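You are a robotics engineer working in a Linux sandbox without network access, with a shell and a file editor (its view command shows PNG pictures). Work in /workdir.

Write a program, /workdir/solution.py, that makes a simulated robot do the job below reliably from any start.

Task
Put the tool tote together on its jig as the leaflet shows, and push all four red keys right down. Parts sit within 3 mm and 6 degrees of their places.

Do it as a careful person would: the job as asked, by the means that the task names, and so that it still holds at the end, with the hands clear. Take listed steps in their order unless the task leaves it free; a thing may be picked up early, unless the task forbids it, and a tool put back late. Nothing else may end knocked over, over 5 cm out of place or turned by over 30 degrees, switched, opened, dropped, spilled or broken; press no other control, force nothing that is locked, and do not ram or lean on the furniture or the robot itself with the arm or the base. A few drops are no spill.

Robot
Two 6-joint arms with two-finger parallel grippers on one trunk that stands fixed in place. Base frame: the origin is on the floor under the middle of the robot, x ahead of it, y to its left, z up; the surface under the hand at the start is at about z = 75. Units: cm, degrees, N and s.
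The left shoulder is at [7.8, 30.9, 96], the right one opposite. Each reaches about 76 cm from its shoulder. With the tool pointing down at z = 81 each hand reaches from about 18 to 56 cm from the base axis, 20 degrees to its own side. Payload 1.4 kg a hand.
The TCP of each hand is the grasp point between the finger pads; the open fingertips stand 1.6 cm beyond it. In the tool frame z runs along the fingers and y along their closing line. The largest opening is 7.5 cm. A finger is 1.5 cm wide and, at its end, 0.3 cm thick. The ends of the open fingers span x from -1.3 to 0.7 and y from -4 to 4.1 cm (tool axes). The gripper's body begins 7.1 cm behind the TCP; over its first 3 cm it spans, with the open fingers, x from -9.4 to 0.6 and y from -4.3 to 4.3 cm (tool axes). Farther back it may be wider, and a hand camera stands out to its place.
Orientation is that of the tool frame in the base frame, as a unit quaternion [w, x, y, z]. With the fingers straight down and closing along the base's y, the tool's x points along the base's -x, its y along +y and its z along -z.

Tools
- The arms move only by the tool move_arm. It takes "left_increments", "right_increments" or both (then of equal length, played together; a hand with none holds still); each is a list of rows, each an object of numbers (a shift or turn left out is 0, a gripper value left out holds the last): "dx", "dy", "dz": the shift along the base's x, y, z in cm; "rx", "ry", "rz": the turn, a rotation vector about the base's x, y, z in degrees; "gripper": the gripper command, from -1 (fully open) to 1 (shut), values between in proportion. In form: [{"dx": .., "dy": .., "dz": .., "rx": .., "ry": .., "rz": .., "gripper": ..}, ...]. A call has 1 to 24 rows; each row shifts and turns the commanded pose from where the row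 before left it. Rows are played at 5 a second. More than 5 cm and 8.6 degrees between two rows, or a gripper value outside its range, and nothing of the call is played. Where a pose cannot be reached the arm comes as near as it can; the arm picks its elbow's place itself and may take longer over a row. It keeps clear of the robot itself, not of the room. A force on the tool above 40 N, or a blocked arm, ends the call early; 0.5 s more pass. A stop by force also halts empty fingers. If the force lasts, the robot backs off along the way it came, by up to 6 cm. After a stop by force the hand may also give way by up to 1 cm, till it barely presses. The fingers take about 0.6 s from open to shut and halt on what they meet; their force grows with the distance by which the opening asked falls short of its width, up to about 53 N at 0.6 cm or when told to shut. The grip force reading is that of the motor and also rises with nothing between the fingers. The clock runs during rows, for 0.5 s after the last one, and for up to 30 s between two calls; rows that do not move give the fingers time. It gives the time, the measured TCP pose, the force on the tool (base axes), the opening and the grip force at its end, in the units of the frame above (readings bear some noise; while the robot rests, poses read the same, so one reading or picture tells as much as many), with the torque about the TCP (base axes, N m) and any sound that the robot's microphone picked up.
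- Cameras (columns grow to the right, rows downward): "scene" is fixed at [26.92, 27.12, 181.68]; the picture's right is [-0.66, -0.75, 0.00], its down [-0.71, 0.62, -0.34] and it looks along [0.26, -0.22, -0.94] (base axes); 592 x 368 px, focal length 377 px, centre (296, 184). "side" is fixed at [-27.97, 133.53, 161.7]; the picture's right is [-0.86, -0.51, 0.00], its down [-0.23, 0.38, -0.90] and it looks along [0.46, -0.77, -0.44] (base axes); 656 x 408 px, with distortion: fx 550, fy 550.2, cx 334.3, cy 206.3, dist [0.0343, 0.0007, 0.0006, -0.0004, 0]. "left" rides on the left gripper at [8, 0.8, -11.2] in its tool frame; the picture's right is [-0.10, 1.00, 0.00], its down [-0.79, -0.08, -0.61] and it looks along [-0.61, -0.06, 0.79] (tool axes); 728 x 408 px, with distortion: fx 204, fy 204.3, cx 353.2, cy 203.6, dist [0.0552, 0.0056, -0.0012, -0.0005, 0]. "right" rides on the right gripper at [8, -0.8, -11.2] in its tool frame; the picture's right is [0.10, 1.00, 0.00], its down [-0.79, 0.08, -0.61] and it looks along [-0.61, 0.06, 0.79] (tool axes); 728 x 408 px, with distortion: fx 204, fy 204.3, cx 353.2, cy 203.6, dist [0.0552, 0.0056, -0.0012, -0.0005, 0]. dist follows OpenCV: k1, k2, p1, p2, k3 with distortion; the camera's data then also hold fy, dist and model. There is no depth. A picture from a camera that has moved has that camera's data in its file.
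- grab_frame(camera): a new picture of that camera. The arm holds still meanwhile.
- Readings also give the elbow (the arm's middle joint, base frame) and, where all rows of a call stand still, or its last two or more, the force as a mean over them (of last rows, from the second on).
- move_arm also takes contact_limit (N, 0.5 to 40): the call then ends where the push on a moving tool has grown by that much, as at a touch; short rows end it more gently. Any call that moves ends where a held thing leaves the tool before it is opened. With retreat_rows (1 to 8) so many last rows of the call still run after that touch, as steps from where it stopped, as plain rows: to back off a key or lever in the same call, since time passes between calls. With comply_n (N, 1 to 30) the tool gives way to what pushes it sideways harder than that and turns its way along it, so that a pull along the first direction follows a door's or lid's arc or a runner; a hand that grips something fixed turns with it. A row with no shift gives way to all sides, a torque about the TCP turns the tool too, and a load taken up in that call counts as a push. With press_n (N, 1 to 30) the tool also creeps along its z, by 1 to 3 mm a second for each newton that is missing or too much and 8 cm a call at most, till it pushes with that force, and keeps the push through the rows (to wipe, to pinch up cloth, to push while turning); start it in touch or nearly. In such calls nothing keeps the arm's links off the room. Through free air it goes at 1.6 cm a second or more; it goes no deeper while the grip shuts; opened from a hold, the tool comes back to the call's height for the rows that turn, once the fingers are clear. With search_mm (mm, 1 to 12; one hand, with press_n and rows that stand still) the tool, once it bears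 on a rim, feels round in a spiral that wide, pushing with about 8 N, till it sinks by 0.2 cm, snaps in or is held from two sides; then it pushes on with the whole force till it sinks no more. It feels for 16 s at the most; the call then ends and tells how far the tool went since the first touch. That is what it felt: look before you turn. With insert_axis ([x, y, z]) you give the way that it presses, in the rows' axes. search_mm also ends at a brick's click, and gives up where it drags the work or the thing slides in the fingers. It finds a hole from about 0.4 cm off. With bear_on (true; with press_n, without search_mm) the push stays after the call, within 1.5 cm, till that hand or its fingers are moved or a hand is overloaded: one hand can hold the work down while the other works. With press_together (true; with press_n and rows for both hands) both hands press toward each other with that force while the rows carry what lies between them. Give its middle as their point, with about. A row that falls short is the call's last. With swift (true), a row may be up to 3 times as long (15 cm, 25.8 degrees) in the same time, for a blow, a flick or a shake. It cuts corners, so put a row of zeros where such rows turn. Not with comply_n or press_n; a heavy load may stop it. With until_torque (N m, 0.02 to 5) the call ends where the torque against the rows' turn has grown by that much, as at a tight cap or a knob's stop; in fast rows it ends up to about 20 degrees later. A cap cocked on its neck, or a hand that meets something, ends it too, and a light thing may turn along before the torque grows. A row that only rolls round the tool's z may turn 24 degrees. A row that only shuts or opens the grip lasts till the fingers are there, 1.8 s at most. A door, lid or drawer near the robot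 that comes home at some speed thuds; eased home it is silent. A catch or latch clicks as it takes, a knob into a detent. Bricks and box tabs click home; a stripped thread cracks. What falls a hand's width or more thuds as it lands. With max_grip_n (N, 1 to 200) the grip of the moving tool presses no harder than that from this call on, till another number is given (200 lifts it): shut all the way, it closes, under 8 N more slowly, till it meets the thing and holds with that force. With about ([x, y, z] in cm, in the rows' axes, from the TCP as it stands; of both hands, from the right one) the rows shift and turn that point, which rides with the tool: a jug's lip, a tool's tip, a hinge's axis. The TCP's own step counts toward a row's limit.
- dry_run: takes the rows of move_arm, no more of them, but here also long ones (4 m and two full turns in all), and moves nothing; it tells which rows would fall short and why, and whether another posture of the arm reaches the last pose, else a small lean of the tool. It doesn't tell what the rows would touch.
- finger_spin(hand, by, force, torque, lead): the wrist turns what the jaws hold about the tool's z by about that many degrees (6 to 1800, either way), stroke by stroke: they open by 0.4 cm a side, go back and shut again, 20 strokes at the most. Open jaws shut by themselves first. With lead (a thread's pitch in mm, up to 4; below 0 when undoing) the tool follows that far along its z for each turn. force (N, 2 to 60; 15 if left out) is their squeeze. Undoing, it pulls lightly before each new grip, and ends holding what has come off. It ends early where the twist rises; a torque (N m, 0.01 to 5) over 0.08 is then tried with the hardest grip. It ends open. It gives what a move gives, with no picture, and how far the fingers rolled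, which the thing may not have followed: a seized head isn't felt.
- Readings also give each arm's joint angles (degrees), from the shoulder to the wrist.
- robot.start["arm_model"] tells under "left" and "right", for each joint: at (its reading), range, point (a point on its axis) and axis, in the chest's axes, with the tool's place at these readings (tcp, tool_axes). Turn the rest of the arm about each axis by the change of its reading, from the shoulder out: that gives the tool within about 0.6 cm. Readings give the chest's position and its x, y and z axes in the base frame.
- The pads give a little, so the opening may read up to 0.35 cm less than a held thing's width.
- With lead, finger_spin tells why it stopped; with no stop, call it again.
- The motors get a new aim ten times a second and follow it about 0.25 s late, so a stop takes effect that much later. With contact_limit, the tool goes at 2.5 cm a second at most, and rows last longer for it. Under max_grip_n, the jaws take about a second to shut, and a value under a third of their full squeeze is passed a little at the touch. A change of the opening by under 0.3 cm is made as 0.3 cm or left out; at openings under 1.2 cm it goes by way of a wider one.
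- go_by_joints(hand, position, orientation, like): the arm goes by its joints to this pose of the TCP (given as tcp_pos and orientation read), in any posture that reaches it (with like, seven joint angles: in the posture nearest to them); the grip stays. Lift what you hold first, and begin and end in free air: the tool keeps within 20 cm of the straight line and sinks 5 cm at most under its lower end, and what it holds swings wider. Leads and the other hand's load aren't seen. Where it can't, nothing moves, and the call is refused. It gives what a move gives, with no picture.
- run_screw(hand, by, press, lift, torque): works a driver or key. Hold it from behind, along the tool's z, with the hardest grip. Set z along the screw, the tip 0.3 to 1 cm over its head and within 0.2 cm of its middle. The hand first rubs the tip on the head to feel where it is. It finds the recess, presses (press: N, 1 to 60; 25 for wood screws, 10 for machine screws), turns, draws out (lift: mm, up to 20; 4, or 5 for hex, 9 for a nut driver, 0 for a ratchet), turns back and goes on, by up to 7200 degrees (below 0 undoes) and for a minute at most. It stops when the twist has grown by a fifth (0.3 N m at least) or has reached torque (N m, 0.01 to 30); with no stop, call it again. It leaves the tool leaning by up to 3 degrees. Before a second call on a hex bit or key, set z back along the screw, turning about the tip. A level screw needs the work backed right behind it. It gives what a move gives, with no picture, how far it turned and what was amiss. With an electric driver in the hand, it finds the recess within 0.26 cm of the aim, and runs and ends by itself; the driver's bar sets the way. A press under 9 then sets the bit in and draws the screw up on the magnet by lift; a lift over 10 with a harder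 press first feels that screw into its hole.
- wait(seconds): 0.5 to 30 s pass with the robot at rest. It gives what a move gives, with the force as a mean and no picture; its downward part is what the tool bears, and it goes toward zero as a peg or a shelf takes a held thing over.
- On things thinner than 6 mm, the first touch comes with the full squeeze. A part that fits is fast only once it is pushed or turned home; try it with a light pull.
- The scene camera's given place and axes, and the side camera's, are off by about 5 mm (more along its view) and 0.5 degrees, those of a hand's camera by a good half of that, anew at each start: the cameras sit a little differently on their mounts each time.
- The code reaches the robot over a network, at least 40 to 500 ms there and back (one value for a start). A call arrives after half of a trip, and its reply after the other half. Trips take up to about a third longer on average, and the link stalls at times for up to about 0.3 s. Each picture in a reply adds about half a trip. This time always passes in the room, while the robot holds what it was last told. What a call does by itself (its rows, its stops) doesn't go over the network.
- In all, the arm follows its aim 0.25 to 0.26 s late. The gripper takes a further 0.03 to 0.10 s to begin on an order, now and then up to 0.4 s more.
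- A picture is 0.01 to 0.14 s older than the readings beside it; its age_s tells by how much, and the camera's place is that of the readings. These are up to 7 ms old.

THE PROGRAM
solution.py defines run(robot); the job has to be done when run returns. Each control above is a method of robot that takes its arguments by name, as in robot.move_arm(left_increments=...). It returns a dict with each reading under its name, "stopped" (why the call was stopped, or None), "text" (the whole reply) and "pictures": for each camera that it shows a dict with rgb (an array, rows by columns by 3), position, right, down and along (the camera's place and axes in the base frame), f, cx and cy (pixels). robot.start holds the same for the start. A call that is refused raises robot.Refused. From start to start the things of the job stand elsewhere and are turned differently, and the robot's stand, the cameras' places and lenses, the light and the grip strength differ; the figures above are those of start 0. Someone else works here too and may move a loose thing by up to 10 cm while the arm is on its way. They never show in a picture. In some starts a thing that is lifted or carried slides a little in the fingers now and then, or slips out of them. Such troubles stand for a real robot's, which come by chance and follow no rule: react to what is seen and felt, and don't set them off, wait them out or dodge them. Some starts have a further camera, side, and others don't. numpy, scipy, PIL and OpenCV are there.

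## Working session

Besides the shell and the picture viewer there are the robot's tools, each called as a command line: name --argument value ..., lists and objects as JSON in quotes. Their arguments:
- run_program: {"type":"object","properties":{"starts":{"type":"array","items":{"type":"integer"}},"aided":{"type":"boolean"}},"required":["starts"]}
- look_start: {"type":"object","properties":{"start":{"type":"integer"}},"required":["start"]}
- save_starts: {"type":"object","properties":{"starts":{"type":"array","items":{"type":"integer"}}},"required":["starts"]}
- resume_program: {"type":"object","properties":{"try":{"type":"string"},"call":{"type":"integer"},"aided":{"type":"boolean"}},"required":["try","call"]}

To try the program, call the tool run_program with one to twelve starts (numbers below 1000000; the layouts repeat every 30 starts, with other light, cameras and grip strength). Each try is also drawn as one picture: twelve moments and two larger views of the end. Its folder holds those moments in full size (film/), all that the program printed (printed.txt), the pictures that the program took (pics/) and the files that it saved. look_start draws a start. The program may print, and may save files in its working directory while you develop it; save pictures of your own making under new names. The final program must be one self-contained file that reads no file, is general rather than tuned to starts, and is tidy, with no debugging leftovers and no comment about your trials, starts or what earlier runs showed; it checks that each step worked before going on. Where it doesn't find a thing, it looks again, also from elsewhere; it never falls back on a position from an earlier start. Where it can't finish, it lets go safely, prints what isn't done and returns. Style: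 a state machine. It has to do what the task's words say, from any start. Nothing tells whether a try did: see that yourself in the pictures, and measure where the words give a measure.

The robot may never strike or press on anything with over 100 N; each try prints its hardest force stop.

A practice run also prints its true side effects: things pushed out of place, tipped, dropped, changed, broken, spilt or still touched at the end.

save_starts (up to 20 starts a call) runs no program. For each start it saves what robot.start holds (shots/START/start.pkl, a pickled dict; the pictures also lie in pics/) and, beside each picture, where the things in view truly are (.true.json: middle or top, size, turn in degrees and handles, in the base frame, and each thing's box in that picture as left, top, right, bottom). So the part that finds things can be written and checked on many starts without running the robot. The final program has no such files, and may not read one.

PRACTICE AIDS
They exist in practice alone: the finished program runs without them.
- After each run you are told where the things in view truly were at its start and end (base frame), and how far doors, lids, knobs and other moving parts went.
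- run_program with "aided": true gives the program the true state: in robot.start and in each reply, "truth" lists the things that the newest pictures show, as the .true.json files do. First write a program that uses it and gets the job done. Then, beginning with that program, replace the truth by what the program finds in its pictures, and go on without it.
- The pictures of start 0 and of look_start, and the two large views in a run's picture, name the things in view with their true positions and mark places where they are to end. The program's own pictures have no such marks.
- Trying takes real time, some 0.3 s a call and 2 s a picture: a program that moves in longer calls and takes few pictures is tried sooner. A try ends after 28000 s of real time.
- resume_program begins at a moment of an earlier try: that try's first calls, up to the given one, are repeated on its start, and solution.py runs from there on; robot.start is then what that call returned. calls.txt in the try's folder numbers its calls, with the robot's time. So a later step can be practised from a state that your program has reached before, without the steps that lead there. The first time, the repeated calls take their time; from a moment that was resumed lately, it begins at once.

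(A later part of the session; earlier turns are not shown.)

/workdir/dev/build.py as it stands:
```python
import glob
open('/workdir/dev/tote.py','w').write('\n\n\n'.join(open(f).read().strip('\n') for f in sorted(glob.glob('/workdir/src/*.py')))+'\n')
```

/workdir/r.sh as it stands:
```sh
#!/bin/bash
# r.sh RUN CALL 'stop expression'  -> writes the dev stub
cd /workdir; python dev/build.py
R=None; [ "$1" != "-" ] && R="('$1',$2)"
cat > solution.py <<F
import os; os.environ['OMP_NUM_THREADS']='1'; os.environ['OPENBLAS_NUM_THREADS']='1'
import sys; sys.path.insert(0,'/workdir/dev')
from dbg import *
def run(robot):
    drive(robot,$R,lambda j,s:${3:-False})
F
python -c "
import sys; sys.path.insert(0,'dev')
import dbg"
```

```bash
cd /workdir && grep "==" runs/073_start98/log.txt | sed -n 30,60p | cut -c1-100; grep "==" runs/073_start93/log.txt | grep -i handle | cut -c1-100
```

```text
[265] == release right key of the bottom t=442
[269] == seat_key right key of the bottom t=449 (0.13 0.03 -0.04 | 0.0 0.1 0.1) true(0.1 -12.1 3.6 y
[286] == check_fit right key of the bottom t=485 (0.12 0.03 -0.04 | 0.0 0.1 0.1) true(0.1 -12.1 3.6 
[286] == next_slot right key of the bottom t=485 (0.12 0.03 -0.04 | 0.0 0.1 0.1) true(0.1 -12.1 3.6 
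[286] == fetch far side t=485
[298] == carry_over far side t=506
[302] == fit_side far side t=517
[341] == release far side t=577
[345] == check_fit far side t=582 (0.05 -0.09 -0.02 | 0.2 0.2 0.8) true(5.0 -0.1 6.3 y-89 t0) est-tr
[345] == next_slot far side t=582 (0.05 -0.09 -0.02 | 0.2 0.2 0.8) true(5.0 -0.1 6.3 y-89 t0) est-tr
[345] == fetch near side t=582
[363] == carry_over near side t=616
[367] == fit_side near side t=627
[398] == release near side t=671
[402] == check_fit near side t=676 (-0.01 -0.01 -0.06 | 0.2 0.6 1.4) true(-5.0 -0.1 6.3 y91 t0) est-
[402] == next_slot near side t=676 (-0.01 -0.01 -0.06 | 0.2 0.6 1.4) true(-5.0 -0.1 6.3 y91 t0) est-
[402] == fetch right divider t=676
[419] == carry_over right divider t=704
[423] == fit_divider right divider t=715
[451] == release right divider t=754
[455] == check_fit right divider t=759 (0.07 -0.04 -0.03 | -0.1 -0.2 -0.2) true(0.1 -3.5 6.2 y-1 t0)
[455] == next_slot right divider t=759 (0.07 -0.04 -0.03 | -0.1 -0.2 -0.2) true(0.1 -3.5 6.2 y-1 t0)
[455] == fetch left divider t=759
[469] == carry_over left divider t=786
[473] == fit_divider left divider t=796
[507] == release left divider t=836
[511] == check_fit left divider t=842 (-0.04 -0.07 0.46 | 2.3 -0.4 -1.4) true(-0.1 3.4 6.2 y-1 t0) e
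[522] == next_slot left divider t=866 (-0.03 -0.09 -0.11 | -0.0 0.1 -1.3) true(-0.1 3.4 6.2 y-1 t0) 
[522] == fetch handle t=866
[530] == fetch handle t=883
[541] == carry_over handle t=900
[519] == fetch handle t=832
[526] == fetch handle t=852
[536] == relay handle t=868
[555] == fetch handle t=901
[566] == carry_over handle t=921
[570] == fit_handle handle t=929
[616] == regrip handle t=1013
[630] == push_handle handle t=1042
[663] == release handle t=1086
[667] == check_fit handle t=1091 (-0.03 -0.06 -0.01 | 0.2 0.1 -0.1) true(-0.1 -0.1 12.2 y-90 t0) est
[667] == next_slot handle t=1091 (-0.03 -0.06 -0.01 | 0.2 0.1 -0.1) true(-0.1 -0.1 12.2 y-90 t0) est
[667] == fetch left key of the handle t=1091
```

```bash
cd /workdir && ./r.sh 073_start98 451 "(s=='fetch' and not hasattr(j,'inj') and (setattr(j,'inj',1), j.robot.move_arm(left_increments=[dict(dz=2.7,dx=-1.0)]))[0]) or j.slot.kind=='handle'" && sync
```

```text
(no output)
```

resume_program --try "073_start98" --call 451 --aided true

```text
start 98: the program ran to its end; ended at 856 s after 61 calls; force stops 0; side effects: none; picture: runs/079_start98/film.png
truly, at the start (base frame, cm): tote end middle [56.5, -29.2, 83.4], turned -90.0 degrees; tote handle middle [45.1, 37.2, 76.9], turned -176.0 degrees; tote end middle [56.5, 15.2, 83.4], turned 90.0 degrees; tenon key middle [45.7, 24.7, 76.8], turned 108.0 degrees; tote side middle [51.5, -37.0, 78.6], turned 0.0 degrees; tenon key middle [54.8, 18.8, 76.8], turned -29.0 degrees; tote side middle [51.5, -43.0, 78.6], turned 180.0 degrees; tenon key middle [47.6, 15.7, 76.8], turned 15.0 degrees; tote divider middle [56.5, 22.0, 78.5], turned 0.0 degrees; tenon key middle [36.5, 9.5, 76.8], turned -88.0 degrees; tote divider middle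 [56.5, 27.5, 78.5], turned 0.0 degrees; tote bottom middle [51.5, -7.0, 78.7], turned -90.0 degrees; tool tote jig board middle [49.0, -7.0, 77.2], turned -90.0 degrees
truly, at the end (base frame, cm): tote end middle [51.7, -17.8, 83.4], turned -90.0 degrees; tote handle middle [45.1, 37.2, 76.9], turned -176.0 degrees; tote end middle [51.3, 3.8, 83.4], turned 91.0 degrees; tenon key middle [45.7, 24.7, 76.8], turned 108.0 degrees; tote side middle [46.5, -7.0, 82.4], turned 91.0 degrees; tenon key middle [54.8, 18.8, 76.8], turned -29.0 degrees; tote side middle [56.5, -7.1, 82.4], turned -89.0 degrees; tenon key middle [51.7, -19.2, 79.7], turned 90.0 degrees; tote divider middle [51.6, -10.5, 82.3], turned -1.0 degrees; tenon key middle [51.3, 5.2, 79.7], turned -89.0 degrees; tote divider middle [51.4, -3.5, 82.3], turned -1.0 degrees; tote bottom middle [51.5, -7.0, 78.7], turned -89.0 degrees; tool tote jig board middle [49.0, -7.0, 77.2], turned -90.0 degrees; tool tote leaflet middle [86.8, 4.9, 88.3], turned -92.0 degrees
left divider, fetch: something holds the left arm back
```

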